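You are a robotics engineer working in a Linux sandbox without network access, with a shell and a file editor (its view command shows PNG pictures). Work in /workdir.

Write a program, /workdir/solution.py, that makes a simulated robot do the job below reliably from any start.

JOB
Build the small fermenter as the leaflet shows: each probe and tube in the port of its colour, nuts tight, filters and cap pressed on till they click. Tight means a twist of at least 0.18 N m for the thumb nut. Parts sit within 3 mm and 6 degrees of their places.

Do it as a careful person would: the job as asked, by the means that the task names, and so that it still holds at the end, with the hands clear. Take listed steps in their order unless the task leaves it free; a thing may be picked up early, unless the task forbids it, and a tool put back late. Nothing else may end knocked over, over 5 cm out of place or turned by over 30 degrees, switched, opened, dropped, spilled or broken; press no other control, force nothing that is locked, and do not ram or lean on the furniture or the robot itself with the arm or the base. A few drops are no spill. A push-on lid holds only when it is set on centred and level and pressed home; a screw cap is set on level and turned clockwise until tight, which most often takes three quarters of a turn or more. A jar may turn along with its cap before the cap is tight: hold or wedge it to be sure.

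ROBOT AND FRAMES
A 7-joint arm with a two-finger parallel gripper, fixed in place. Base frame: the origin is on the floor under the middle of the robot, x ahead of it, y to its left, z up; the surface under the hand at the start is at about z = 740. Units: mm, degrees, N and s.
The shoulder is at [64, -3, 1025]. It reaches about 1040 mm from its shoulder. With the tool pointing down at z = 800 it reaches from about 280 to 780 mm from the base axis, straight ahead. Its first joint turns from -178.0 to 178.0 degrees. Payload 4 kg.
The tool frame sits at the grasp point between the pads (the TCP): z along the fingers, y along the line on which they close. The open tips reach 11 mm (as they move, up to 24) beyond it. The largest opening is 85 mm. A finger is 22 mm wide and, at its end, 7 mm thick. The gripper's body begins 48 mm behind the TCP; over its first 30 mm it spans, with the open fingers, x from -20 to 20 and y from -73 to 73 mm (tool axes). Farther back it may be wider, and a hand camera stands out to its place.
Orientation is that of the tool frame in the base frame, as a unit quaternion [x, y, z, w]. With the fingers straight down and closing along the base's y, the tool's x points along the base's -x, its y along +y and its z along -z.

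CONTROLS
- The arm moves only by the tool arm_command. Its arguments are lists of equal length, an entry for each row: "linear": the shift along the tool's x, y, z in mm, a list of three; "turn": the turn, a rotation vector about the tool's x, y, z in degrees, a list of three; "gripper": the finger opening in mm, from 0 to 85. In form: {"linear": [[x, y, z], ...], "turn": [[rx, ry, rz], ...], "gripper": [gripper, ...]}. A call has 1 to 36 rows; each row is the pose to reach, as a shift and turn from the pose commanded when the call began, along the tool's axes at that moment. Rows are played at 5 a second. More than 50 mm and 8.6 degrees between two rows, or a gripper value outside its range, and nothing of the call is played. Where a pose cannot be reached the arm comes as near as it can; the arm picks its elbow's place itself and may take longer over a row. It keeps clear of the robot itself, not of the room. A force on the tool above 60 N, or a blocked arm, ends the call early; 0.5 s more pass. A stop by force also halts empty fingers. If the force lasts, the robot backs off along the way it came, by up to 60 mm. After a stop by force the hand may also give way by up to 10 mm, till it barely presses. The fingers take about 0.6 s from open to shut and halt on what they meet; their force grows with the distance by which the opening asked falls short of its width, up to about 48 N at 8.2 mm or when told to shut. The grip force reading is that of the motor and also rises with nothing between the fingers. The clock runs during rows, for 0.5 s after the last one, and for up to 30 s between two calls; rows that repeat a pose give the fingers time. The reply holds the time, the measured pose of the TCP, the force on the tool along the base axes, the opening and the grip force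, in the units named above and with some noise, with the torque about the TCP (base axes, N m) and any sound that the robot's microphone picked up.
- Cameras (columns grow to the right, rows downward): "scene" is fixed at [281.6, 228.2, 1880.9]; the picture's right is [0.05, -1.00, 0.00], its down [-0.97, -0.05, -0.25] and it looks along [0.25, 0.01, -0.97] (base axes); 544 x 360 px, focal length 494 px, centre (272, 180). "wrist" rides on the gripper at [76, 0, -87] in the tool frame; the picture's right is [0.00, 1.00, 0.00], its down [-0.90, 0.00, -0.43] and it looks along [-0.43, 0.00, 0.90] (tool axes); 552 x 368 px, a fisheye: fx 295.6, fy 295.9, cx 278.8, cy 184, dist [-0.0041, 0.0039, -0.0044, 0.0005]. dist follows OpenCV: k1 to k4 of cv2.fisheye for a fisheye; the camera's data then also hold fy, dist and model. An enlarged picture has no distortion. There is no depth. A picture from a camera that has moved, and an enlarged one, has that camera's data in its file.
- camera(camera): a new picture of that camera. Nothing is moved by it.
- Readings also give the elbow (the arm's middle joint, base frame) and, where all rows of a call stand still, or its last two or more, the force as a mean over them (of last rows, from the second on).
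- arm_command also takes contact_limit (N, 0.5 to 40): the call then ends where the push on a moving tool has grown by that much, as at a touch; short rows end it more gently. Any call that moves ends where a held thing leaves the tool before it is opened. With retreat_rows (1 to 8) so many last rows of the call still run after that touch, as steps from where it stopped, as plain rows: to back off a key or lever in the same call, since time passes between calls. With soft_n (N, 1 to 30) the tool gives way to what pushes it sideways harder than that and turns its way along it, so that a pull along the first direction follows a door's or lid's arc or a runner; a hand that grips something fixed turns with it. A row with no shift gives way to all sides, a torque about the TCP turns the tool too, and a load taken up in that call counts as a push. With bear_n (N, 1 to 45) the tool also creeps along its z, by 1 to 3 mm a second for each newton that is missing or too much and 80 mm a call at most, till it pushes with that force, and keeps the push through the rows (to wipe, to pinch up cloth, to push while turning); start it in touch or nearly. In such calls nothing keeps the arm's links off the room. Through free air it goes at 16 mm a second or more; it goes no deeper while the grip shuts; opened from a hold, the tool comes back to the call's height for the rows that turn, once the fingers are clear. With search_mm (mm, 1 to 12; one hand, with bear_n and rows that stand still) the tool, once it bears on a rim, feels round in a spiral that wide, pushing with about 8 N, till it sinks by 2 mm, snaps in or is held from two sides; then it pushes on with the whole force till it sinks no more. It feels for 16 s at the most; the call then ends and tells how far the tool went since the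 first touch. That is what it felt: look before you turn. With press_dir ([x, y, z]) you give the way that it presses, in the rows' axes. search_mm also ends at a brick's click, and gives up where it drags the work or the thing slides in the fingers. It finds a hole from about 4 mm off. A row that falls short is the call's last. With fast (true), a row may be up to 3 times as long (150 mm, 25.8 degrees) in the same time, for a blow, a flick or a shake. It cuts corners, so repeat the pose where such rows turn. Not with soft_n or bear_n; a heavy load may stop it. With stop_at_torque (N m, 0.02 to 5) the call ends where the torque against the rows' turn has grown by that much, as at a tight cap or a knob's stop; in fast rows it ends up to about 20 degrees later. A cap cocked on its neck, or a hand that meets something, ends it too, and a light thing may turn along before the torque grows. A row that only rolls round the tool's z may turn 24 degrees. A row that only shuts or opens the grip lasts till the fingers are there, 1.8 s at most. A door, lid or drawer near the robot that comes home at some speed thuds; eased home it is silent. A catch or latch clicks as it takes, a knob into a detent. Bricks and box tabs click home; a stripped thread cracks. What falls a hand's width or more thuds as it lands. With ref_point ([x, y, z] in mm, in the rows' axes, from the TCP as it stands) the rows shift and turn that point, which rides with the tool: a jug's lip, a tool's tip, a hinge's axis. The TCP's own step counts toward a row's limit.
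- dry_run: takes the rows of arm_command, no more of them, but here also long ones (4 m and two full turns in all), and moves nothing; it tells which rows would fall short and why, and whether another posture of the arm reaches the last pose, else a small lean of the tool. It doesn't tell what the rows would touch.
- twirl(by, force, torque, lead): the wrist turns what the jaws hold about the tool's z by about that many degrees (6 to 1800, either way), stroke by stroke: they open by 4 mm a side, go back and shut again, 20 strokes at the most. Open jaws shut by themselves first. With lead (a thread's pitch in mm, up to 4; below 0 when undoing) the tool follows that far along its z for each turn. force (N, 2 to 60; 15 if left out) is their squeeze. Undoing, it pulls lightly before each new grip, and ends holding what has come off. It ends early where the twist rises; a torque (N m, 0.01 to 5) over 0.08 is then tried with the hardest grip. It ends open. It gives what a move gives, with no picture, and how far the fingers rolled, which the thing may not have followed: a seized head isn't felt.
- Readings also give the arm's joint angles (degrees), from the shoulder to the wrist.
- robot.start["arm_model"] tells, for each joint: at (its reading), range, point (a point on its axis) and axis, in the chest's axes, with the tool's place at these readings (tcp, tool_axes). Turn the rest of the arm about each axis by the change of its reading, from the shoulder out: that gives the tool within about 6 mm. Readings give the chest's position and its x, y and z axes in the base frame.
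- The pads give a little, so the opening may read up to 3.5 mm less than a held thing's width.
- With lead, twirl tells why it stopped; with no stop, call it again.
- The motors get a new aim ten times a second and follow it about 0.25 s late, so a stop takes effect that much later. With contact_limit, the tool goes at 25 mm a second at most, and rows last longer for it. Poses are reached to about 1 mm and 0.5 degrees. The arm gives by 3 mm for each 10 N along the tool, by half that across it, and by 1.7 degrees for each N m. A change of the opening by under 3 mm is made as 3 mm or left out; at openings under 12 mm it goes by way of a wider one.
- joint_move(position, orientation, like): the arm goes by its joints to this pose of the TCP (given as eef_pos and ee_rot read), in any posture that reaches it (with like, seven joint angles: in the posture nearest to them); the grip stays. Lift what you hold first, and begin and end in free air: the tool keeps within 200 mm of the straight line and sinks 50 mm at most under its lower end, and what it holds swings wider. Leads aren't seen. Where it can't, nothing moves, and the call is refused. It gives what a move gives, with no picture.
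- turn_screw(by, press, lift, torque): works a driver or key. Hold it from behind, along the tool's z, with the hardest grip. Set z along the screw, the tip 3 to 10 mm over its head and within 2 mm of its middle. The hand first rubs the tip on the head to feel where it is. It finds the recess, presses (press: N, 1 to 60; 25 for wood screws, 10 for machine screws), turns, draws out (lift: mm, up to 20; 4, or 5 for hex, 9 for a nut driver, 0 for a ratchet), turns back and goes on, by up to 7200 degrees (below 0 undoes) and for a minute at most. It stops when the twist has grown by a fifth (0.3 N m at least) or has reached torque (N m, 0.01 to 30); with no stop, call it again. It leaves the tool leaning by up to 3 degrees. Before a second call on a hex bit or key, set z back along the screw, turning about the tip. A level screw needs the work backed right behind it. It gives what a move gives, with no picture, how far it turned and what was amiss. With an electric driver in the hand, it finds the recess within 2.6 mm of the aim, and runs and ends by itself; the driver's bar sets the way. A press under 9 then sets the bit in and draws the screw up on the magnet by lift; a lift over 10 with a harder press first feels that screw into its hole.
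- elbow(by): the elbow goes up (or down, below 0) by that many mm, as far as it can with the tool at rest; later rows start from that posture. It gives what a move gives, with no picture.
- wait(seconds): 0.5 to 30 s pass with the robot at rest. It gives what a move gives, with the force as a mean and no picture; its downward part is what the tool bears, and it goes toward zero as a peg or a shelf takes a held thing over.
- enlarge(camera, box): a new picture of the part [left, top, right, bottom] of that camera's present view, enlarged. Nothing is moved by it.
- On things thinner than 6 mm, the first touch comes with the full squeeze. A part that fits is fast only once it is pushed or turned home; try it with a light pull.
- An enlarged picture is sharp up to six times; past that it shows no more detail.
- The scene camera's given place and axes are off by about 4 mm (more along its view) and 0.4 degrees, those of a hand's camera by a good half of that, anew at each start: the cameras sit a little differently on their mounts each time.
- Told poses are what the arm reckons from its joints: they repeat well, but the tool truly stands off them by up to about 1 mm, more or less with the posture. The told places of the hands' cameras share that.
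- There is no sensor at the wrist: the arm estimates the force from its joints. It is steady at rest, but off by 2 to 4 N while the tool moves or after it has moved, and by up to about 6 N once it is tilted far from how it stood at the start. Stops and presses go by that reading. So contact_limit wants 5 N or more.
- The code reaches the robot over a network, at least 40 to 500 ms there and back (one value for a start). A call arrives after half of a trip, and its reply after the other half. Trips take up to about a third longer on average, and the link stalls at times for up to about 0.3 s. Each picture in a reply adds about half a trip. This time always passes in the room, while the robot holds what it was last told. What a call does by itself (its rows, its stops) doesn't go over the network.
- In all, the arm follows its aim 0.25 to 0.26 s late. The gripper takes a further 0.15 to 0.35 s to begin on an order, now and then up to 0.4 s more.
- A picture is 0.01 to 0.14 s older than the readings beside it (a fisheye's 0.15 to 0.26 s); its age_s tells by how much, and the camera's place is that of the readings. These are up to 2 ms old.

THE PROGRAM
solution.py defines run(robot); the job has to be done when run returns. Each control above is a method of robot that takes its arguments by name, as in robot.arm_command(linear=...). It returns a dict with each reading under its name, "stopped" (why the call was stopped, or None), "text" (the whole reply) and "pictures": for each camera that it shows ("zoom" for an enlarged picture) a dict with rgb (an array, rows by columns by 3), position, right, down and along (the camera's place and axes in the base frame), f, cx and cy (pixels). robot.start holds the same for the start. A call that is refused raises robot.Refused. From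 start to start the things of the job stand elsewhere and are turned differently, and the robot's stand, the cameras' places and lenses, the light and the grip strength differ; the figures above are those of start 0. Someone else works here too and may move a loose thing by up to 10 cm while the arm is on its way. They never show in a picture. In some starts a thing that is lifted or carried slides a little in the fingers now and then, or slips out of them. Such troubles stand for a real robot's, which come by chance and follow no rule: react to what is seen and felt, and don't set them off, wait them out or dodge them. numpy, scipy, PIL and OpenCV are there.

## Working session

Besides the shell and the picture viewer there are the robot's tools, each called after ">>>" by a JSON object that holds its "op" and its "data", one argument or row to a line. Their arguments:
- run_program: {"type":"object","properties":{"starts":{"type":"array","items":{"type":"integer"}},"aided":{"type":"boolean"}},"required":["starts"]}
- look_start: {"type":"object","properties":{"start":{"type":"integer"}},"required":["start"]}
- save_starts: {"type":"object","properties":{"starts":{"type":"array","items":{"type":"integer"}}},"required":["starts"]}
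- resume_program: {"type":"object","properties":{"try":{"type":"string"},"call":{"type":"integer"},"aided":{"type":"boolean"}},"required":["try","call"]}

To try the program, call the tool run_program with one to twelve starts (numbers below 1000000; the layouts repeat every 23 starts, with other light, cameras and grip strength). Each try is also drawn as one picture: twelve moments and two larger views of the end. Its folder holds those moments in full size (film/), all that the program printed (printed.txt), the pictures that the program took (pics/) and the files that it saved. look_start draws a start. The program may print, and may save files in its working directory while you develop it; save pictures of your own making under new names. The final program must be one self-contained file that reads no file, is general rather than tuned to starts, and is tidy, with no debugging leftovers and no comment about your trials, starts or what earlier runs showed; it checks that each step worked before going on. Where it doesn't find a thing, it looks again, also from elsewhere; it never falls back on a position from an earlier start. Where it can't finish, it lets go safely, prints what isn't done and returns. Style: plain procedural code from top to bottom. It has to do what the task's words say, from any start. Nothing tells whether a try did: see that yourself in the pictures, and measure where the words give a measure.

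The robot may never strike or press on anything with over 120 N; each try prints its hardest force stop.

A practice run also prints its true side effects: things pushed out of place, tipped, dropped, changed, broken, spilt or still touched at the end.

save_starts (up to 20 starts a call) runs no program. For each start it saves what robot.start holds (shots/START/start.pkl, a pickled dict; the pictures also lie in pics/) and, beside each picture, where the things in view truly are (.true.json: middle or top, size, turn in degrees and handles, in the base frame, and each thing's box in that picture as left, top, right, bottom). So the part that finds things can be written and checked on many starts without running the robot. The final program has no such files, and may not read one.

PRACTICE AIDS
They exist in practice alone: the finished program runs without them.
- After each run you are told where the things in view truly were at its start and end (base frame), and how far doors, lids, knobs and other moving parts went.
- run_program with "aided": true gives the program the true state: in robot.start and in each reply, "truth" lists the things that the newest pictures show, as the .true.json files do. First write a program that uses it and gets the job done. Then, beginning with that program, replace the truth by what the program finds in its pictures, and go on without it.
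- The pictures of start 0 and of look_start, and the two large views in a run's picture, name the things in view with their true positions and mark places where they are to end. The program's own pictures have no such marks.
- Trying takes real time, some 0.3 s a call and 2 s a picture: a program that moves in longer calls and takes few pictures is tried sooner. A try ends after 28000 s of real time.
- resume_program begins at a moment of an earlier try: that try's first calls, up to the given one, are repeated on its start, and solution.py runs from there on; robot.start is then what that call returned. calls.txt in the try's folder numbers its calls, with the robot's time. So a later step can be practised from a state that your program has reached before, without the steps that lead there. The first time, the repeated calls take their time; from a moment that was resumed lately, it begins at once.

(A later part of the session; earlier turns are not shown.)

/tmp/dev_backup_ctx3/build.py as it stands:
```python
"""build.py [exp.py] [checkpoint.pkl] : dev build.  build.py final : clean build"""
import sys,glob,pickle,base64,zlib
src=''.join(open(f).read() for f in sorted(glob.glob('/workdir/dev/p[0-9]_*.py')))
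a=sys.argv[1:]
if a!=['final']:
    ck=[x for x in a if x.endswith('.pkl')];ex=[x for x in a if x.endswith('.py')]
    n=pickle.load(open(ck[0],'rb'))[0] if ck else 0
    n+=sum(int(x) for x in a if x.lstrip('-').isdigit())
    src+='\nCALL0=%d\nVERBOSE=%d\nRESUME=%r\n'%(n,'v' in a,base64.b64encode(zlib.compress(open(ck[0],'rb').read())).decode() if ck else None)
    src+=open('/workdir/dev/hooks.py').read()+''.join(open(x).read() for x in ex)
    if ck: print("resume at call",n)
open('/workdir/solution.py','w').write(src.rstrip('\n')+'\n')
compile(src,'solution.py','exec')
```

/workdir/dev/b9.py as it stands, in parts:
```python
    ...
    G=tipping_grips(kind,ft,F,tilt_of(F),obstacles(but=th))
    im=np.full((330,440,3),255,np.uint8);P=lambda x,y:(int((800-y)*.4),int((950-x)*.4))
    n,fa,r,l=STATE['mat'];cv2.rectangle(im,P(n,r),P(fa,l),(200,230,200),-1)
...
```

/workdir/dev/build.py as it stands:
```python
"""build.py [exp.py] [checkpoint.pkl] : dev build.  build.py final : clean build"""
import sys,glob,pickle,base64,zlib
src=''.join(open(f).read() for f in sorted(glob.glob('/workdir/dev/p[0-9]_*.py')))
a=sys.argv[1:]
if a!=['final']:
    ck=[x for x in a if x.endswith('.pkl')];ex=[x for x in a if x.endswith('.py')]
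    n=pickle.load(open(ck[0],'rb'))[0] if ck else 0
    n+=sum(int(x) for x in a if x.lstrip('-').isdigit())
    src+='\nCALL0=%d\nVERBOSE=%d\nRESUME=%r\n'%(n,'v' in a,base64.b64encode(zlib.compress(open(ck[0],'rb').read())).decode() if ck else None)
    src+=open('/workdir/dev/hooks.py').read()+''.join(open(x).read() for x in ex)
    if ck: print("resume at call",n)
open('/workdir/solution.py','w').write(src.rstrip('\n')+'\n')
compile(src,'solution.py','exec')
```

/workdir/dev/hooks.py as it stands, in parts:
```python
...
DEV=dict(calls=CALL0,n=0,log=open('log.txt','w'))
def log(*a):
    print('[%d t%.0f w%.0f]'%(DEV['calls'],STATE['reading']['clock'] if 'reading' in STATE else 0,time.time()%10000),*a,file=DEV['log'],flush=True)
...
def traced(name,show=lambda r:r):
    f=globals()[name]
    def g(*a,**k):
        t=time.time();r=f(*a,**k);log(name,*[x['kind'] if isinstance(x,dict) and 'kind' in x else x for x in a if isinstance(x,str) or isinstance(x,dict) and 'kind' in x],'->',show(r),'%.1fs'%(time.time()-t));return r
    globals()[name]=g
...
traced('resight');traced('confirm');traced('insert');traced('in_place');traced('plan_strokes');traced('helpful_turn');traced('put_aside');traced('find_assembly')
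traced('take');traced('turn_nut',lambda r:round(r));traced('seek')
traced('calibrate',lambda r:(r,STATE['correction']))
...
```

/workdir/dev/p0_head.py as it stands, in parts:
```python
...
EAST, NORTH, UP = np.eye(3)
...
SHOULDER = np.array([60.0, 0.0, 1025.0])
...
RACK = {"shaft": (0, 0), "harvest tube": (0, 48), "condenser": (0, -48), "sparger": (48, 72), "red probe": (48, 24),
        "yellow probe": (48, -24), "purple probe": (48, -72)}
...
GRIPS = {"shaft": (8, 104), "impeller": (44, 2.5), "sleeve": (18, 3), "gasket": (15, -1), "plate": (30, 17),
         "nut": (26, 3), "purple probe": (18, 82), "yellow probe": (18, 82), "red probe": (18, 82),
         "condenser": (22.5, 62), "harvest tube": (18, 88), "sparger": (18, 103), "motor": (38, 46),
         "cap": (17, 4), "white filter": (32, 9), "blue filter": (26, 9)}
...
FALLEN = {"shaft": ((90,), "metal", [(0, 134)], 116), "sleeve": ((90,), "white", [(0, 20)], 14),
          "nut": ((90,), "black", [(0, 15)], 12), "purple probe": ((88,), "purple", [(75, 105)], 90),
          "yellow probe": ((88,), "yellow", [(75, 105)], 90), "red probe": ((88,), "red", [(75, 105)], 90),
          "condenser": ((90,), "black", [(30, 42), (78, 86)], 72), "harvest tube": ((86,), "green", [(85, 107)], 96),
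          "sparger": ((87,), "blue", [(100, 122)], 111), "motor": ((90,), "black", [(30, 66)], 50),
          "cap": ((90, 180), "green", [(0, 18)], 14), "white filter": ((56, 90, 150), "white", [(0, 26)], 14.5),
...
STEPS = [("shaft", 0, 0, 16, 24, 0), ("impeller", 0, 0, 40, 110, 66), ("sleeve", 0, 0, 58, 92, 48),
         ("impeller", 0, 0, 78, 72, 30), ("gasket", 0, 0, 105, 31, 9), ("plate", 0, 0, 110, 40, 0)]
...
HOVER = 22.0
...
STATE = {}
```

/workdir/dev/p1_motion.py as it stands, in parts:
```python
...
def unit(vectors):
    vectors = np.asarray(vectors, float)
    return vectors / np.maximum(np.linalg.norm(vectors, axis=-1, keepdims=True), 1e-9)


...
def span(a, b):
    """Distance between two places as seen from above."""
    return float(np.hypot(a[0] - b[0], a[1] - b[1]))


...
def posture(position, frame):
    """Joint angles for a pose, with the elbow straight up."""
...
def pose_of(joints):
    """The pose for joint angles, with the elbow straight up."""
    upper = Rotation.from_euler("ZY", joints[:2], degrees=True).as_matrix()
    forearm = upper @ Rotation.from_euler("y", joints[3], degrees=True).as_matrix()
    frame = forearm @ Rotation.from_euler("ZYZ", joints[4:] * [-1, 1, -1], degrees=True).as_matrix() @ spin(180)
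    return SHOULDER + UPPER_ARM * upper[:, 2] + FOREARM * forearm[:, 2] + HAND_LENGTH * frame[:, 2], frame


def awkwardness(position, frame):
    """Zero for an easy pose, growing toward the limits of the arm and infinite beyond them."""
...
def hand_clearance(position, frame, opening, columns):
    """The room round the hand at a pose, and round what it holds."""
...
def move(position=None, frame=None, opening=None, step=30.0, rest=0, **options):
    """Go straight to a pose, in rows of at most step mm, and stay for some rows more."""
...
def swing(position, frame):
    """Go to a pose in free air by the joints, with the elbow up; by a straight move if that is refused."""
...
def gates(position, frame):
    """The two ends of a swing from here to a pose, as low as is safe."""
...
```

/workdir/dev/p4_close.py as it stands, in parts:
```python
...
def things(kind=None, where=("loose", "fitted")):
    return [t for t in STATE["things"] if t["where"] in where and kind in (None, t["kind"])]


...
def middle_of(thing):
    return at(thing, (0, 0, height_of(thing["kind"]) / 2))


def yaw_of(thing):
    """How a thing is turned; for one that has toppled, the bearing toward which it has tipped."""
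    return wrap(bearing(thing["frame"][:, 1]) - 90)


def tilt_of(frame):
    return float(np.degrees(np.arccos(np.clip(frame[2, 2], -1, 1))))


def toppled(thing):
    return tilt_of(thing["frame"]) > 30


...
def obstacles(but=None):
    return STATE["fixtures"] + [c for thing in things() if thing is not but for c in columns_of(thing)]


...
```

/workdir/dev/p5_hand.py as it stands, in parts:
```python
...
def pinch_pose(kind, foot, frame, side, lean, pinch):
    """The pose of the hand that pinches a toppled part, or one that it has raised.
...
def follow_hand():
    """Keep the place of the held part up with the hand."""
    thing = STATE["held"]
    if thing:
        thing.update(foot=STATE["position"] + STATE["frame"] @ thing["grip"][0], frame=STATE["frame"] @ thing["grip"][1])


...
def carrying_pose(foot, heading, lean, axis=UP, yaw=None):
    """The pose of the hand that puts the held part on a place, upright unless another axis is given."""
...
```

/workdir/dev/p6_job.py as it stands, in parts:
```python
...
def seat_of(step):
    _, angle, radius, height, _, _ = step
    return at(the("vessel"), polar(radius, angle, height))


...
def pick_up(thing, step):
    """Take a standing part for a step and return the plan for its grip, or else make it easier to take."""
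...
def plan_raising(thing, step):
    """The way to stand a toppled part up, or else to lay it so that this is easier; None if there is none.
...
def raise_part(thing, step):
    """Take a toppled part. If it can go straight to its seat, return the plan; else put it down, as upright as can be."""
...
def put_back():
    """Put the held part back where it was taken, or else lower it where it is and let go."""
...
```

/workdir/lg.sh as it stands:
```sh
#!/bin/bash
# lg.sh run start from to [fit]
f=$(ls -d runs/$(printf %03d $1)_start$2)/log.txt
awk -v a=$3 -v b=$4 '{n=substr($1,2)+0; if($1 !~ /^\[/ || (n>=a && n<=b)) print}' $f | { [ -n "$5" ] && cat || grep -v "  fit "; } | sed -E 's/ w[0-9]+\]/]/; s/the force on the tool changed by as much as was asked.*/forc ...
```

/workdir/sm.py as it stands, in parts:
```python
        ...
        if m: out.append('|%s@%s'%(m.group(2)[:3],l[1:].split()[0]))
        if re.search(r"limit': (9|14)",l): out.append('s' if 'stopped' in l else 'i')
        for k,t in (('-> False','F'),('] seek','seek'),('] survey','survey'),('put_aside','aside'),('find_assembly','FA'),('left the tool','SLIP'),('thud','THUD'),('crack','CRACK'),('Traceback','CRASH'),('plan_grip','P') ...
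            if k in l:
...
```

View /workdir/v.png

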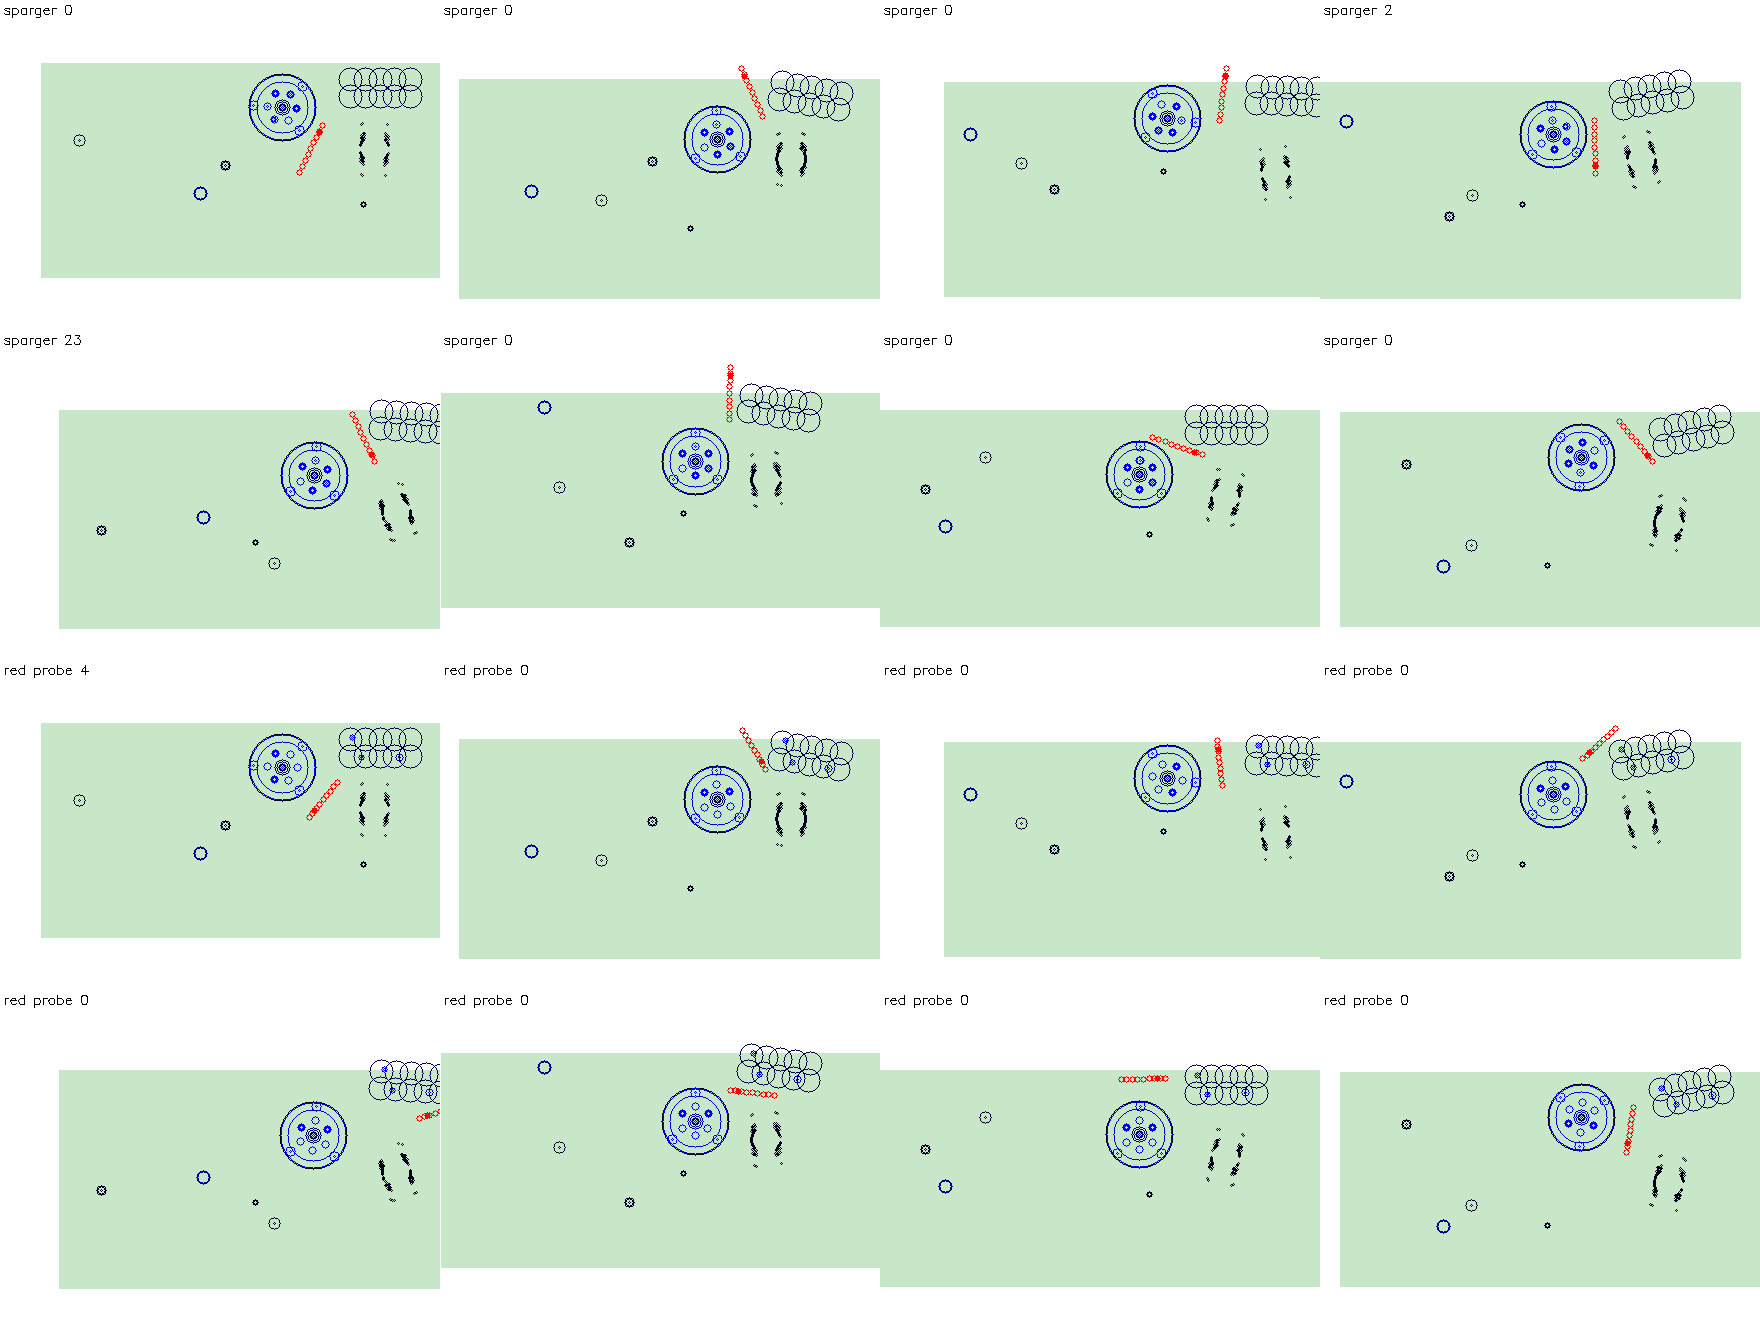

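```bash
cd /workdir; cat >> dev/b9.py <<'E'
E
python - <<'E'
s=open('/workdir/dev/b9.py').read()
s=s.replace("    im=np.full","""    C=obstacles(but=th);o=[]
    for side in (0,180):
      for lean in (-30,-15,0,15,30):
        ps=pinch_pose(kind,ft,F,side,lean,(0,5));o.append('%.0f/%.0f/%.0f'%(min(99,awkwardness(*ps)),hand_clearance(*ps,GRIPS[kind][0]+14,C),hand_clearance(*ps,GRIPS[kind][0]+14,[])))
    print(kind,len(G),' '.join(o))
    im=np.full""")
open('/workdir/dev/b10.py','w').write(s)
E
python dev/b10.py "sparger,red probe" 8
```

```text
sparger 0 4/-35/-21 0/-36/40 0/-35/118 1/-31/143 7/-20/163 6/-20/163 2/-31/162 1/-35/146 2/-36/64 5/-35/-5
sparger 0 99/-110/-110 99/-80/-80 2/-46/-46 0/-18/-18 3/-16/-16 3/-16/-16 1/-18/-18 4/-34/-34 99/-45/-45 99/-75/-75
sparger 0 99/-125/-125 99/-93/-93 2/-57/-57 0/-38/-38 6/-19/-19 99/-19/-19 99/-20/-20 99/-28/-28 99/-74/-74 99/-86/-86
sparger 2 99/17/206 6/-3/204 99/-11/190 99/-28/104 99/-41/20 0/-41/-4 0/-28/77 0/-10/148 5/9/176 99/17/206
sparger 23 2/13/100 1/5/98 1/1/83 1/1/13 99/-50/-50 99/-50/-50 0/-12/-12 0/1/54 0/5/79 3/13/100
sparger 0 99/-155/-155 99/-122/-122 99/-86/-86 1/-48/-48 1/-46/-46 2/-46/-46 99/-48/-48 99/-60/-60 99/-83/-83 99/-109/-109
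sparger 0 1/-14/87 1/-14/82 1/-14/75 1/-16/49 1/-22/42 0/-22/41 0/-14/42 0/-14/71 1/-14/82 2/-14/87
sparger 0 2/-12/95 1/-12/93 1/-12/79 1/-12/18 5/-12/-10 3/-12/-8 0/-12/-3 0/-12/58 0/-12/84 3/-12/95
red probe 4 4/8/206 2/-6/204 1/-16/190 1/-19/116 2/-19/49 0/-19/30 0/-19/95 0/-16/168 1/-6/194 5/8/206
red probe 0 3/-17/45 1/-16/44 1/-15/29 6/-33/-33 99/-41/-41 99/-41/-41 4/-40/-40 0/-15/4 0/-16/28 3/-17/45
red probe 0 99/-93/-93 99/-61/-61 0/-25/-25 0/-13/-3 8/-16/14 9/-16/14 2/-13/12 99/-3/-3 99/-35/-35 99/-51/-51
red probe 0 1/-77/12 1/-43/10 1/-14/-3 8/-48/-48 99/-88/-88 99/-104/-104 7/-66/-66 0/-22/-22 0/-25/7 1/-44/12
red probe 0 1/1/96 1/0/91 1/-2/84 3/-11/59 99/-11/31 99/-11/23 2/-11/50 0/-2/80 0/0/91 2/1/96
red probe 0 1/-37/61 0/-21/63 0/-11/66 1/-8/68 1/-8/71 1/-8/71 1/-8/68 1/-11/66 1/-29/63 2/-37/61
red probe 0 1/-11/-11 1/-10/-10 1/-9/-9 2/-11/-0 7/-12/-4 6/-12/-4 1/-11/-0 0/-9/-9 1/-10/-10 1/-11/-11
red probe 0 99/12/173 5/-3/172 99/-17/157 99/-25/70 99/-26/-5 0/-26/-20 0/-25/43 0/-17/118 4/-3/146 99/12/173
```

```bash
cd /workdir
python - <<'E'
s=open('/workdir/dev/hooks.py').read()
s=s.replace("traced('take');traced('turn_nut',lambda r:round(r));traced('seek')","""traced('take');traced('take_toppled');traced('turn_nut',lambda r:round(r))
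traced('examine',lambda r:[(round(x[0],2),x[1][:2].round(),round(tilt_of(x[2]))) for x in sorted(r,key=lambda x:-x[0])[:3]])
traced('plan_raising',lambda r:r and {k:np.round(np.hstack([v]) if k!='take' else np.hstack(v),1) for k,v in r.items()})
_seek=seek
def seek(t):
    r=_seek(t);tr=min(DEV.get('truth') or [dict(name='',centre=[0,0,0])],key=lambda x:span(x['centre'],middle_of(t)))
    log('seek',t['kind'],'-> %.2f'%r,middle_of(t),'tilt %.0f toward %.0f'%(tilt_of(t['frame']),yaw_of(t)),'| truth',tr['name'],tr['centre'],tr.get('tilt'));return r""")
open('/workdir/dev/hooks.py','w').write(s)
s=open('/workdir/sm.py').read()
s=s.replace("""if re.search(r"limit': (9|14)",l): out.append('s' if 'stopped' in l else 'i')""","""if re.search(r"limit': (9|12|15)",l): out.append('s' if 'stopped' in l else 'i')
        if "'search_mm'" in l: out.append('SEARCH')
        m=re.search(r'\\] seek .* -> ([\\d.]+) .*tilt (\\d+) toward.*truth (.*) \\[(.*)\\] (\\w+)',l)
        if m: out.append('seek%s/%s(%s)'%(m.group(1)[1:],m.group(2),m.group(5)))
        if 'plan_raising' in l: out.append('noplan' if '-> None' in l else 'R')""").replace("('] seek','seek'),","")
open('/workdir/sm.py','w').write(s)
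E
cat > dev/xb.py <<'E'

_insert,_install2=insert,install
def tighten(nut): pass
def insert(step,plan):
    if DEV.pop('drop',False):
        rng=DEV['rng'];u=rng.uniform(0.0,0.8)
        position,frame=carrying_pose(seat_of(step)+(step[4]+HOVER)*UP,plan['give'],plan['lean'])
        a,b=gates(position,frame);move(a,step=40.0)
        qa,qb=posture(a,STATE['aim_frame']),posture(b,frame)
        swing(*pose_of(qa+u*(qb-qa)));follow_hand()
        keep,held=STATE['opening'],STATE['held'];STATE['held']=None
        move(STATE['aim']+60*unit((b-a)*[1,1,0]),opening=keep+30,step=20.0)
        move(opening=keep);STATE['held']=held
        log('EVENT drop %.1f'%u)
        raise LookupError('dropped')
    return _insert(step,plan)
NEEDS={'impeller':'shaft','sleeve':'shaft','cap':'harvest tube','white filter':'condenser','blue filter':'sparger'}
def install(step):
    if 'rng' not in DEV: DEV['rng']=np.random.default_rng(int(STATE['robot'].start['pictures']['wrist']['rgb'].sum())%10000)
    kind=step[0]
    if kind in NEEDS and not things(NEEDS[kind],('fitted',)) or step in (STEPS[7],STEPS[8]) or not things(kind,('loose',)): return
    DEV['drop']=kind in FALLEN and DEV['rng'].uniform()<(0.3 if kind in RACK else 0.75)
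    try: _install2(step)
    except RuntimeError as e:
        log('EVENT FAILED',e)
        if STATE['held']: put_back()
        if kind in ('plate','gasket'): raise
def fetch(step):
    for attempt in range(6):
        loose = sorted(things(step[0], ("loose",)), key=lambda thing: (not toppled(thing),span(thing["foot"], SHOULDER)))
        thing = loose[0]
        if toppled(thing) and not plan_raising(thing,step): raise RuntimeError('no way')
        plan = raise_part(thing, step) if toppled(thing) else pick_up(thing, step)
        if plan:
            return plan
        find_again(thing, attempt)
    raise RuntimeError("not taken")
def find_again(thing,attempt):
    if not seek(thing): raise RuntimeError('not found')
E
python dev/build.py dev/xb.py
```

```text
(no output)
```

>>> {"op": "run_program", "data": {
  "starts": [0,1,2,3,4,5,6,7],
  "aided": true
}}

```text
start 0: the program ran to its end; ended at 1362 s after 723 calls; force stops 0; side effects: ferm motor was dropped, not set down; ferm oxygen was dropped, not set down; ferm shaft was dropped, not set down; ferm heat was dropped, not set down; picture: runs/028_start0/film.png
truly, at the start (base frame, mm): fermenter vessel middle [603.0, 162.0, 808.0], turned -96.0 degrees; stirrer shaft middle [669.0, -58.0, 812.0], turned -92.0 degrees; impeller middle [421.0, 414.0, 749.0], turned 115.0 degrees; impeller middle [579.0, -166.0, 749.0], turned -56.0 degrees; spacer sleeve middle [412.0, 135.0, 750.0], turned -161.0 degrees; gasket ring middle [557.0, -37.0, 754.0], turned -96.0 degrees; head plate middle [619.0, 414.0, 756.0], turned 38.0 degrees; air sparger middle [720.0, 12.0, 811.0], turned -92.0 degrees; harvest tube middle [670.0, -10.0, 803.0], turned -92.0 degrees; acidity probe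 middle [717.0, -35.0, 801.0], turned -92.0 degrees; oxygen probe middle [716.0, -83.0, 801.0], turned -92.0 degrees; temperature probe middle [715.0, -131.0, 801.0], turned -92.0 degrees; exhaust condenser middle [667.0, -106.0, 793.0], turned -92.0 degrees; stirrer motor middle [632.0, 705.0, 776.0], turned 111.0 degrees; thumb nut middle [398.0, 190.0, 747.0], turned 23.0 degrees; thumb nut middle [480.0, 622.0, 747.0], turned 14.0 degrees
truly, at the end (base frame, mm): fermenter vessel middle [603.0, 162.0, 808.0], turned -96.0 degrees; impeller middle [421.0, 414.0, 749.0], turned 115.0 degrees; impeller middle [579.0, -166.0, 749.0], turned -56.0 degrees; spacer sleeve middle [412.0, 135.0, 750.0], turned -161.0 degrees; head plate middle [604.0, 163.0, 866.0], turned -96.0 degrees; air sparger middle [589.0, 197.0, 831.0], turned 110.0 degrees; harvest tube middle [583.0, 132.0, 839.0], turned -70.0 degrees; acidity probe middle [558.0, 121.0, 868.0], turned -118.0 degrees; oxygen probe middle [659.0, 88.0, 753.0], turned -36.0 degrees; temperature probe middle [715.0, 132.0, 748.0], turned -36.0 degrees; exhaust condenser middle [641.0, 159.0, 883.0], turned -62.0 degrees; stirrer motor middle [587.0, 541.0, 759.0], turned 62.0 degrees; thumb nut middle [533.0, 359.0, 753.0], turned 30.0 degrees; thumb nut middle [480.0, 622.0, 747.0], turned 14.0 degrees; thumb nut middle [381.0, 295.0, 747.0], turned -172.0 degrees; air filter middle [588.0, 196.0, 901.0], turned 167.0 degrees

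start 1: the program ran to its end; ended at 1154 s after 634 calls; force stops 0; side effects: none; picture: runs/028_start1/film.png
truly, at the start (base frame, mm): fermenter vessel middle [593.0, 179.0, 808.0], turned 99.0 degrees; stirrer shaft middle [690.0, -128.0, 812.0], turned -95.0 degrees; impeller middle [432.0, 305.0, 749.0], turned -60.0 degrees; impeller middle [423.0, 150.0, 749.0], turned 142.0 degrees; spacer sleeve middle [459.0, 36.0, 750.0], turned 81.0 degrees; gasket ring middle [483.0, -87.0, 754.0], turned -91.0 degrees; head plate middle [652.0, 420.0, 756.0], turned -85.0 degrees; air sparger middle [745.0, -61.0, 811.0], turned -95.0 degrees; harvest tube middle [694.0, -80.0, 803.0], turned -95.0 degrees; acidity probe middle [740.0, -108.0, 801.0], turned -95.0 degrees; oxygen probe middle [736.0, -156.0, 801.0], turned -95.0 degrees; temperature probe middle [732.0, -204.0, 801.0], turned -95.0 degrees; exhaust condenser middle [686.0, -176.0, 793.0], turned -95.0 degrees; stirrer motor middle [735.0, 239.0, 776.0], turned -3.0 degrees; thumb nut middle [326.0, 176.0, 747.0], turned 179.0 degrees; thumb nut middle [361.0, 351.0, 747.0], turned 109.0 degrees
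truly, at the end (base frame, mm): fermenter vessel middle [593.0, 179.0, 808.0], turned 99.0 degrees; stirrer shaft middle [593.0, 179.0, 823.0], turned -16.0 degrees; head plate middle [593.0, 179.0, 866.0], turned 99.0 degrees; air sparger middle [618.0, 151.0, 831.0], turned -3.0 degrees; harvest tube middle [606.0, 214.0, 839.0], turned -125.0 degrees; acidity probe middle [629.0, 185.0, 847.0], turned -134.0 degrees; oxygen probe middle [570.0, 208.0, 847.0], turned 54.0 degrees; temperature probe middle [580.0, 145.0, 847.0], turned 125.0 degrees; exhaust condenser middle [557.0, 173.0, 883.0], turned -15.0 degrees; stirrer motor middle [418.0, 389.0, 759.0], turned 30.0 degrees; thumb nut middle [496.0, 203.0, 748.0], turned -26.0 degrees; thumb nut middle [630.0, 241.0, 875.0], turned 89.0 degrees; thumb nut middle [546.0, 543.0, 747.0], turned 31.0 degrees; air filter middle [616.0, 150.0, 901.0], turned 59.0 degrees; exhaust filter middle [557.0, 173.0, 935.0], turned -77.0 degrees; tube cap middle [545.0, 140.0, 869.0], turned 13.0 degrees

start 2: the program ran to its end; ended at 1883 s after 977 calls; force stops 0; side effects: ferm nut1 on the floor; picture: runs/028_start2/film.png
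truly, at the start (base frame, mm): fermenter vessel middle [674.0, 175.0, 808.0], turned -97.0 degrees; stirrer shaft middle [727.0, -78.0, 812.0], turned -94.0 degrees; impeller middle [513.0, 336.0, 749.0], turned -174.0 degrees; impeller middle [420.0, 314.0, 749.0], turned 88.0 degrees; spacer sleeve middle [483.0, -106.0, 750.0], turned -16.0 degrees; gasket ring middle [590.0, -22.0, 754.0], turned -97.0 degrees; head plate middle [678.0, 495.0, 756.0], turned -177.0 degrees; air sparger middle [781.0, -10.0, 811.0], turned -94.0 degrees; harvest tube middle [730.0, -30.0, 803.0], turned -94.0 degrees; acidity probe middle [777.0, -57.0, 801.0], turned -94.0 degrees; oxygen probe middle [774.0, -105.0, 801.0], turned -94.0 degrees; temperature probe middle [770.0, -153.0, 801.0], turned -94.0 degrees; exhaust condenser middle [724.0, -126.0, 793.0], turned -94.0 degrees; stirrer motor middle [328.0, 399.0, 776.0], turned 123.0 degrees; thumb nut middle [453.0, 382.0, 747.0], turned 1.0 degrees; thumb nut middle [477.0, 196.0, 747.0], turned -149.0 degrees
truly, at the end (base frame, mm): fermenter vessel middle [674.0, 175.0, 808.0], turned -97.0 degrees; spacer sleeve middle [550.0, -75.0, 750.0], turned -117.0 degrees; head plate middle [673.0, 174.0, 866.0], turned -97.0 degrees; air sparger middle [658.0, 209.0, 831.0], turned 178.0 degrees; harvest tube middle [652.0, 145.0, 839.0], turned -124.0 degrees; acidity probe middle [705.0, 146.0, 871.0], turned -21.0 degrees; oxygen probe middle [758.0, -70.0, 832.0], turned -103.0 degrees; temperature probe middle [696.0, 204.0, 847.0], turned -23.0 degrees; exhaust condenser middle [692.0, -21.0, 752.0], turned -4.0 degrees; stirrer motor middle [674.0, 174.0, 897.0], turned -172.0 degrees; thumb nut middle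 [453.0, 382.0, 747.0], turned 1.0 degrees; thumb nut middle [640.0, 365.0, 747.0], turned 37.0 degrees; air filter middle [653.0, 238.0, 873.0], turned -168.0 degrees; exhaust filter middle [541.0, 191.0, 753.0], turned 55.0 degrees; tube cap middle [606.0, 194.0, 869.0], turned -74.0 degrees
The impeller went in by feel but was not made out on its seat.

start 3: the program ran to its end; ended at 1314 s after 705 calls; force stops 0; side effects: none; picture: runs/028_start3/film.png
truly, at the start (base frame, mm): fermenter vessel middle [631.0, 146.0, 808.0], turned 87.0 degrees; stirrer shaft middle [674.0, -138.0, 812.0], turned -76.0 degrees; impeller middle [484.0, 482.0, 749.0], turned 107.0 degrees; impeller middle [435.0, 212.0, 749.0], turned -8.0 degrees; spacer sleeve middle [530.0, -186.0, 750.0], turned 11.0 degrees; gasket ring middle [469.0, -76.0, 754.0], turned -100.0 degrees; head plate middle [643.0, 391.0, 756.0], turned -72.0 degrees; air sparger middle [705.0, -57.0, 811.0], turned -76.0 degrees; harvest tube middle [663.0, -91.0, 803.0], turned -76.0 degrees; acidity probe middle [715.0, -103.0, 801.0], turned -76.0 degrees; oxygen probe middle [727.0, -149.0, 801.0], turned -76.0 degrees; temperature probe middle [739.0, -196.0, 801.0], turned -76.0 degrees; exhaust condenser middle [686.0, -184.0, 793.0], turned -76.0 degrees; stirrer motor middle [360.0, 490.0, 776.0], turned -38.0 degrees; thumb nut middle [464.0, 574.0, 747.0], turned -121.0 degrees; thumb nut middle [403.0, 133.0, 747.0], turned -105.0 degrees
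truly, at the end (base frame, mm): fermenter vessel middle [631.0, 146.0, 808.0], turned 87.0 degrees; head plate middle [632.0, 145.0, 866.0], turned 87.0 degrees; air sparger middle [651.0, 12.0, 756.0], turned 129.0 degrees; harvest tube middle [651.0, 178.0, 839.0], turned 5.0 degrees; acidity probe middle [669.0, 144.0, 847.0], turned -15.0 degrees; oxygen probe middle [649.0, 6.0, 748.0], turned 44.0 degrees; temperature probe middle [611.0, 115.0, 847.0], turned 155.0 degrees; exhaust condenser middle [595.0, 147.0, 883.0], turned -55.0 degrees; stirrer motor middle [632.0, 146.0, 897.0], turned -64.0 degrees; thumb nut middle [464.0, 574.0, 747.0], turned -121.0 degrees; thumb nut middle [680.0, 199.0, 875.0], turned -165.0 degrees; thumb nut middle [396.0, 326.0, 747.0], turned -100.0 degrees; air filter middle [614.0, 581.0, 753.0], turned -153.0 degrees; exhaust filter middle [595.0, 147.0, 935.0], turned 25.0 degrees; tube cap middle [588.0, 207.0, 869.0], turned 159.0 degrees

start 4: the program ran to its end; ended at 1438 s after 637 calls; force stops 0; side effects: none; picture: runs/028_start4/film.png
truly, at the start (base frame, mm): fermenter vessel middle [641.0, 80.0, 808.0], turned -92.0 degrees; stirrer shaft middle [679.0, -172.0, 812.0], turned -89.0 degrees; impeller middle [362.0, 248.0, 749.0], turned 140.0 degrees; impeller middle [383.0, -132.0, 749.0], turned -105.0 degrees; spacer sleeve middle [510.0, 84.0, 750.0], turned 126.0 degrees; gasket ring middle [496.0, -105.0, 754.0], turned -88.0 degrees; head plate middle [612.0, 322.0, 756.0], turned 2.0 degrees; air sparger middle [727.0, -100.0, 811.0], turned -89.0 degrees; harvest tube middle [678.0, -124.0, 803.0], turned -89.0 degrees; acidity probe middle [727.0, -147.0,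 801.0], turned -89.0 degrees; oxygen probe middle [728.0, -195.0, 801.0], turned -89.0 degrees; temperature probe middle [729.0, -243.0, 801.0], turned -89.0 degrees; exhaust condenser middle [680.0, -220.0, 793.0], turned -89.0 degrees; stirrer motor middle [542.0, 497.0, 776.0], turned 131.0 degrees; thumb nut middle [309.0, 394.0, 747.0], turned -148.0 degrees; thumb nut middle [641.0, 494.0, 747.0], turned -45.0 degrees
truly, at the end (base frame, mm): fermenter vessel middle [641.0, 80.0, 808.0], turned -92.0 degrees; head plate middle [642.0, 80.0, 866.0], turned -92.0 degrees; air sparger middle [626.0, 113.0, 831.0], turned 40.0 degrees; harvest tube middle [624.0, 49.0, 839.0], turned -28.0 degrees; acidity probe middle [734.0, -44.0, 767.0], turned 160.0 degrees; oxygen probe middle [660.0, 48.0, 847.0], turned 31.0 degrees; temperature probe middle [729.0, -243.0, 801.0], turned -83.0 degrees; exhaust condenser middle [674.0, -55.0, 752.0], turned -66.0 degrees; stirrer motor middle [643.0, 80.0, 897.0], turned 43.0 degrees; thumb nut middle [593.0, 26.0, 875.0], turned -172.0 degrees; thumb nut middle [641.0, 494.0, 747.0], turned -45.0 degrees; thumb nut middle [712.0, 197.0, 747.0], turned -173.0 degrees; air filter middle [720.0, 540.0, 756.0], turned -156.0 degrees; exhaust filter middle [400.0, 439.0, 753.0], turned 49.0 degrees; tube cap middle [622.0, 48.0, 897.0], turned -114.0 degrees

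start 5: the program ran to its end; ended at 1037 s after 532 calls; force stops 0; side effects: none; picture: runs/028_start5/film.png
truly, at the start (base frame, mm): fermenter vessel middle [646.0, 224.0, 808.0], turned -79.0 degrees; stirrer shaft middle [691.0, -42.0, 812.0], turned -99.0 degrees; impeller middle [443.0, 158.0, 749.0], turned 52.0 degrees; impeller middle [366.0, 212.0, 749.0], turned 7.0 degrees; spacer sleeve middle [427.0, 319.0, 750.0], turned 97.0 degrees; gasket ring middle [545.0, -67.0, 754.0], turned -57.0 degrees; head plate middle [650.0, 433.0, 756.0], turned -84.0 degrees; air sparger middle [751.0, 20.0, 811.0], turned -99.0 degrees; harvest tube middle [698.0, 5.0, 803.0], turned -99.0 degrees; acidity probe middle [742.0, -26.0, 801.0], turned -99.0 degrees; oxygen probe middle [735.0, -74.0, 801.0], turned -99.0 degrees; temperature probe middle [727.0, -121.0, 801.0], turned -99.0 degrees; exhaust condenser middle [683.0, -90.0, 793.0], turned -99.0 degrees; stirrer motor middle [506.0, 483.0, 776.0], turned 59.0 degrees; thumb nut middle [563.0, 89.0, 747.0], turned -26.0 degrees; thumb nut middle [648.0, 688.0, 747.0], turned 101.0 degrees
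truly, at the end (base frame, mm): fermenter vessel middle [646.0, 224.0, 808.0], turned -79.0 degrees; head plate middle [646.0, 223.0, 866.0], turned -79.0 degrees; air sparger middle [738.0, 62.0, 747.0], turned 55.0 degrees; harvest tube middle [597.0, 265.0, 867.0], turned 146.0 degrees; acidity probe middle [610.0, 217.0, 847.0], turned 176.0 degrees; oxygen probe middle [671.0, 195.0, 847.0], turned -177.0 degrees; temperature probe middle [658.0, 258.0, 847.0], turned -8.0 degrees; exhaust condenser middle [747.0, 114.0, 752.0], turned -120.0 degrees; stirrer motor middle [647.0, 223.0, 897.0], turned 136.0 degrees; thumb nut middle [611.0, 161.0, 875.0], turned -7.0 degrees; thumb nut middle [648.0, 688.0, 747.0], turned 101.0 degrees; thumb nut middle [579.0, 591.0, 747.0], turned -62.0 degrees; air filter middle [413.0, 410.0, 753.0], turned 102.0 degrees; exhaust filter middle [328.0, 513.0, 753.0], turned -116.0 degrees; tube cap middle [465.0, 236.0, 749.0], turned -16.0 degrees

start 6: the program ran to its end; ended at 1306 s after 742 calls; force stops 0; side effects: ferm nut1 on the floor; picture: runs/028_start6/film.png
truly, at the start (base frame, mm): fermenter vessel middle [620.0, 212.0, 808.0], turned -4.0 degrees; stirrer shaft middle [704.0, -118.0, 812.0], turned -91.0 degrees; impeller middle [467.0, 486.0, 749.0], turned -1.0 degrees; impeller middle [706.0, 39.0, 749.0], turned -72.0 degrees; spacer sleeve middle [791.0, 40.0, 750.0], turned -58.0 degrees; gasket ring middle [573.0, -58.0, 754.0], turned -105.0 degrees; head plate middle [704.0, 407.0, 756.0], turned -86.0 degrees; air sparger middle [755.0, -48.0, 811.0], turned -91.0 degrees; harvest tube middle [705.0, -70.0, 803.0], turned -91.0 degrees; acidity probe middle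 [753.0, -95.0, 801.0], turned -91.0 degrees; oxygen probe middle [752.0, -143.0, 801.0], turned -91.0 degrees; temperature probe middle [751.0, -191.0, 801.0], turned -91.0 degrees; exhaust condenser middle [703.0, -166.0, 793.0], turned -91.0 degrees; stirrer motor middle [658.0, 599.0, 776.0], turned 86.0 degrees; thumb nut middle [747.0, 230.0, 747.0], turned -40.0 degrees; thumb nut middle [378.0, 171.0, 747.0], turned -75.0 degrees
truly, at the end (base frame, mm): fermenter vessel middle [620.0, 212.0, 808.0], turned -4.0 degrees; head plate middle [621.0, 211.0, 866.0], turned -4.0 degrees; air sparger middle [755.0, -49.0, 811.0], turned -80.0 degrees; harvest tube middle [652.0, 190.0, 839.0], turned -109.0 degrees; acidity probe middle [618.0, 174.0, 847.0], turned -61.0 degrees; oxygen probe middle [655.0, 227.0, 847.0], turned -30.0 degrees; temperature probe middle [591.0, 231.0, 847.0], turned -71.0 degrees; exhaust condenser middle [498.0, -406.0, 749.0], turned 90.0 degrees; stirrer motor middle [621.0, 212.0, 897.0], turned -87.0 degrees; thumb nut middle [422.0, 416.0, 747.0], turned -6.0 degrees; thumb nut middle [580.0, 500.0, 747.0], turned 0.0 degrees; air filter middle [413.0, 363.0, 753.0], turned -25.0 degrees; exhaust filter middle [448.0, 564.0, 753.0], turned -112.0 degrees; tube cap middle [585.0, 170.0, 869.0], turned -129.0 degrees

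start 7: the program ran to its end; ended at 1040 s after 542 calls; force stops 0; side effects: none; picture: runs/028_start7/film.png
truly, at the start (base frame, mm): fermenter vessel middle [604.0, 235.0, 808.0], turned -81.0 degrees; stirrer shaft middle [673.0, 21.0, 812.0], turned -92.0 degrees; impeller middle [388.0, 227.0, 749.0], turned -90.0 degrees; impeller middle [443.0, -25.0, 749.0], turned 142.0 degrees; spacer sleeve middle [423.0, 403.0, 750.0], turned 116.0 degrees; gasket ring middle [554.0, 14.0, 754.0], turned -90.0 degrees; head plate middle [648.0, 475.0, 756.0], turned -80.0 degrees; air sparger middle [725.0, 90.0, 811.0], turned -92.0 degrees; harvest tube middle [675.0, 69.0, 803.0], turned -92.0 degrees; acidity probe middle [722.0, 43.0, 801.0], turned -92.0 degrees; oxygen probe middle [720.0, -5.0, 801.0], turned -92.0 degrees; temperature probe middle [718.0, -53.0, 801.0], turned -92.0 degrees; exhaust condenser middle [671.0, -27.0, 793.0], turned -92.0 degrees; stirrer motor middle [490.0, 741.0, 776.0], turned -73.0 degrees; thumb nut middle [627.0, 629.0, 747.0], turned 94.0 degrees; thumb nut middle [424.0, 335.0, 747.0], turned -116.0 degrees
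truly, at the end (base frame, mm): fermenter vessel middle [604.0, 235.0, 808.0], turned -81.0 degrees; stirrer shaft middle [612.0, 107.0, 751.0], turned 33.0 degrees; impeller middle [388.0, 227.0, 749.0], turned -90.0 degrees; impeller middle [443.0, -25.0, 749.0], turned 142.0 degrees; spacer sleeve middle [423.0, 403.0, 750.0], turned 116.0 degrees; head plate middle [605.0, 234.0, 866.0], turned -81.0 degrees; air sparger middle [583.0, 263.0, 831.0], turned 89.0 degrees; harvest tube middle [592.0, 200.0, 839.0], turned -72.0 degrees; acidity probe middle [568.0, 229.0, 847.0], turned 156.0 degrees; oxygen probe middle [629.0, 205.0, 847.0], turned -6.0 degrees; temperature probe middle [618.0, 270.0, 847.0], turned -3.0 degrees; exhaust condenser middle [641.0, 240.0, 883.0], turned -53.0 degrees; stirrer motor middle [606.0, 234.0, 897.0], turned -103.0 degrees; thumb nut middle [627.0, 629.0, 747.0], turned 94.0 degrees; thumb nut middle [567.0, 173.0, 875.0], turned -126.0 degrees; thumb nut middle [471.0, 465.0, 747.0], turned -124.0 degrees
```

```bash
cd /workdir; python sm.py 28
```

```text
0 survey FA |sha@59 THUD <drop 0.5> seek.73/90(90) noplan <FAILED no way> ..|nut@127 THUD <drop 0.1> seek.62/90(90) R R seek.59/90(90) R R seek.58/90(90) R R seek.58/90(90) R R seek.58/90(90) R R seek.61/90(90) R R seek.60/90(90) <FAILED not taken> |pur@319 THUD <drop 0.4> seek.54/88(88) noplan <FAILED no way> |yel@343 THUD <drop 0.2> seek.48/88(82) noplan <FAILED no way> |red@367 <drop 0.5> seek.00/0(0) <FAILED not found> ...|mot@478 c12 THUD <drop 0.3> seek.69/90(90) noplan <FAILED no way> |cap@502 THUD <drop 0.5> seek.51/90(0) R R <FAILED the arm did not get where it was sent> |whi@538 THUD <drop 0.3> seek.79/0(90) i *23 |blu@597 THUD <drop 0.1> seek.60/68(0) R R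 seek.64/68(0) R R seek.96/0(0) s SEARCH 
1 survey FA ..|sle@100 THUD <drop 0.1> seek.90/0(0) i ...|nut@208 THUD <drop 0.2> seek.60/0(180) i ......|mot@376 THUD <drop 0.1> seek.57/90(90) R R seek.60/90(90) R R <FAILED the arm did not get where it was sent> |cap@463 THUD <drop 0.6> seek.00/0(0) <FAILED not found> |whi@515 take! seek.82/0(90) THUD <drop 0.0> seek.78/0(180) i *27 |blu@588 s *36 
2 survey FA ..|sle@103 THUD <drop 0.4> seek.33/90(1) noplan <FAILED no way> |imp@173 i in_place! in_place! in_place! in_place! confirm! seek.00/0(0) .|pla@273 s SEARCH s i |nut@309 THUD <drop 0.5> seek.00/0(0) <FAILED not found> .|yel@393 THUD <drop 0.1> seek.00/0(0) <FAILED not found> |red@442 <drop 0.6> seek.00/0(84) <FAILED not found> |con@489 THUD <drop 0.1> seek.00/0(2) <FAILED not found> ..|mot@598 THUD <drop 0.2> seek.63/90(90) R R seek.67/90(90) R R SLIP THUD seek.67/90(90) R R seek.66/90(90) R R SLIP THUD seek.66/90(90) R R seek.82/0(0) i |cap@780 THUD <drop 0.6> seek.33/0(1) take! seek.33/0(1) take! seek.33/0(1) take! seek.33/0(1) take! seek.33/0(1) take! seek.33/0(1) take! seek.33/0(1) <FAILED not taken> |blu@924 THUD <drop 0.7> seek.00/0(1) <FAILED not found> 
3 survey FA |sha@59 THUD <drop 0.5> seek.61/90(90) R R seek.64/90(90) R R SLIP THUD seek.58/90(90) R R s SEARCH i ....|pla@247 SLIP seek.94/0(0) i |nut@292 THUD <drop 0.1> seek.59/90(90) R R seek.67/0(0) i .|yel@383 THUD <drop 0.3> seek.55/88(84) noplan <FAILED no way> ...|spa@470 THUD <drop 0.3> seek.47/87(98) noplan <FAILED no way> |mot@500 THUD <drop 0.4> seek.64/90(90) R R seek.63/90(90) R R seek.74/0(0) i |cap@598 THUD <drop 0.7> seek.33/0(0) c39 take! seek.00/0(0) <FAILED not found> |whi@660 s SEARCH *30 
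4 survey FA .....|pla@164 s SEARCH s s SEARCH s i |nut@211 THUD <drop 0.6> seek.67/0(0) s SEARCH |pur@254 SLIP seek.00/0(0) <FAILED not found> .|red@316 THUD <drop 0.0> seek.40/88(116) noplan <FAILED no way> |con@368 THUD <drop 0.3> seek.50/90(90) noplan <FAILED no way> ..|mot@434 THUD <drop 0.6> seek.61/90(90) R R seek.77/0(0) i |cap@530 THUD <drop 0.1> seek.78/0(0) s load! SEARCH *28 |blu@593 THUD <drop 0.7> seek.53/68(0) noplan <FAILED no way> 
5 survey FA ..|sle@100 THUD <drop 0.1> seek.92/0(0) i ...|nut@208 s SEARCH ..|red@275 THUD <drop 0.7> seek.68/88(88) R R i |con@320 THUD <drop 0.6> seek.53/90(90) noplan <FAILED no way> |har@344 THUD <drop 0.7> seek.00/0(0) <FAILED not found> |spa@403 c13 THUD <drop 0.4> seek.53/87(87) noplan <FAILED no way> |mot@427 THUD <drop 0.5> seek.67/90(90) R R seek.65/90(90) R R seek.76/0(0) i 
6 survey FA |sha@60 s SEARCH s s SEARCH s FA s SEARCH s insert! FA i |imp@143 take! seek.70/0(0) i |sle@174 c16 i ..|pla@237 aside i |nut@280 THUD THUD <drop 0.5> seek.00/0(0) <FAILED not found> ...|con@408 THUD <drop 0.1> seek.00/0(0) <FAILED not found> .|spa@494 SLIP seek.00/0(3) <FAILED not found> |mot@553 THUD <drop 0.4> seek.68/90(90) R R SLIP THUD seek.62/90(90) R R SLIP seek.60/90(90) R R seek.77/0(0) i |cap@689 THUD <drop 0.5> seek.00/0(0) <FAILED not found> 
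7 survey FA |sha@59 THUD <drop 0.1> seek.60/90(54) noplan <FAILED no way> .|pla@103 s |nut@127 s SEARCH ......|mot@275 SLIP THUD seek.71/0(0) i |cap@313 THUD <drop 0.4> seek.39/90(84) R R seek.58/90(0) R R seek.82/0(0) s load! SEARCH *0 |whi@418 c14 THUD <drop 0.1> seek.81/0(0) i SEARCH *29 |blu@482 THUD <drop 0.8> seek.59/68(0) R R <FAILED the arm did not get where it was sent> 
```

```bash
cd /workdir; ./lg.sh 28 4 254 275 fit | head -40; ./lg.sh 28 6 494 512 fit | head -24
```

```text
[254 t574] fit f254_127 [592.18 26.6 867. ] d [-1.18 0.32 0. ] tilt [0. 0.] yaw -0.4 s 0.59
[254 t574] in_place nut -> True
[254 t574] confirm nut -> True
[254 t574] == checkpoint 06
[254 t574] ==== step 9 purple probe
[254 t574] plan_grip purple probe -> {'cost': 4.0, 'lean': -16.0, 'offset': (0, 0), 'take': 210.0, 'give': 280.0, 'fall': 0.0}
[258 t589] fit f258_128 [ 729.18 -243.25 745. ] d [ 0.79 -1.22 0. ] tilt [ 0.2 -0.04] yaw 0.0 s 0.53
[260 t592] {'cl': 8.0} pos [ 728.9 -243.7 853.4] F [0.1, -0.8, 1.6] M [0.18, 0.02, 0.29] op 32.4 
[263 t597] {} pos [ 729.2 -243.3 896.7] F [1.2, -2.6, 0.9] M [0.4, 0.26, 0.14] op 7.7 stopped in row 6: the held thing left the tool; the commanded pose is now the measured one
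[269 t612] fit f269_129 [ 784.24 -316.88 746.18] d [0.87 0.04 0. ] tilt [-33.82 46.2 ] yaw 126.2 s 0.09
[269 t612] fit f269_130 [ 787.47 -314.42 746.18] d [ 0.5 -0.4 0. ] tilt [-35.68 44.79] yaw 128.5 s 0.08
[269 t612] fit f269_131 [ 786.57 -306.32 746.18] d [-1.45 0.65 0. ] tilt [-38.24 42.62] yaw 131.9 s 0.06
[269 t612] fit f269_132 [ 772.12 -325.05 746.18] d [-2.11 -2.1 0. ] tilt [-26.46 50.78] yaw 117.5 s 0.11
[269 t612] examine purple probe -> [(0.0, array([ 783., -317.]), 88), (0.0, array([ 787., -314.]), 88), (0.0, array([ 788., -307.]), 88)]
[273 t623] fit f273_133 [ 749.2 -323.65 746.18] d [0.5 0.51 0. ] tilt [-0.4 57.26] yaw 90.4 s 0.16
[273 t623] fit f273_134 [ 759.61 -331.17 746.18] d [-0.06 -0.95 0. ] tilt [-5.81 56.97] yaw 95.8 s 0.07
[273 t623] fit f273_135 [ 753.25 -330.99 746.18] d [-0.54 -1.29 0. ] tilt [-2.51 57.21] yaw 92.5 s 0.07
[273 t623] fit f273_136 [ 764.93 -330.07 746.18] d [ 1.01 -0.35 0. ] tilt [-11.23 56.15] yaw 101.3 s 0.08
[273 t623] examine purple probe -> [(0.0, array([ 749., -324.]), 88), (0.0, array([ 760., -330.]), 88), (0.0, array([ 754., -330.]), 88)]
[494 t878] fit f494_279 [650.5 188.51 781. ] d [-0.11 -0.84 0. ] tilt [0.01 0.18] yaw -10.1 s 0.52
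[494 t878] in_place harvest tube -> True
[494 t878] confirm harvest tube -> True
[494 t878] == checkpoint 13
[494 t878] ==== step 14 sparger
[494 t878] plan_grip sparger -> {'cost': 5.8, 'lean': 10.0, 'offset': (0, 0), 'take': 320.0, 'give': 0.0, 'fall': 0.0}
[499 t888] fit f499_280 [753.74 -48.69 745. ] d [0.27 2.35 0. ] tilt [ 0.37 -0.72] yaw 0.0 s 0.67
[501 t889] {'cl': 8.0} pos [754.6 -50. 873.8] F [0.5, -2.1, 0.8] M [0.18, 0.3, 0.26] op 32.4 
[504 t894] {} pos [754.9 -49.9 912.5] F [0.2, -0.6, 0.4] M [-0.01, 0.21, 0.1] op 8.4 stopped in row 6: the held thing left the tool; the commanded pose is now the measured one
[510 t902] fit f510_281 [ 808.02 -150.36 743.65] d [-2.24 -1.93 0. ] tilt [-25.33 51.3 ] yaw 116.3 s 0.16
[510 t902] fit f510_282 [ 810.91 -147.36 743.65] d [-2.34 -0.71 0. ] tilt [-30.63 48.33] yaw 122.4 s 0.10
[510 t902] fit f510_283 [ 815.9 -145.57 743.65] d [-3.06 -1.78 0. ] tilt [-31.21 47.95] yaw 123.1 s 0.10
[510 t902] fit f510_284 [ 808.01 -150.39 743.65] d [ 1.78 -0.35 0. ] tilt [-25.33 51.3 ] yaw 116.3 s 0.16
[510 t902] examine sparger -> [(0.0, array([ 810., -148.]), 87), (0.0, array([ 813., -147.]), 87), (0.0, array([ 819., -144.]), 87)]
```

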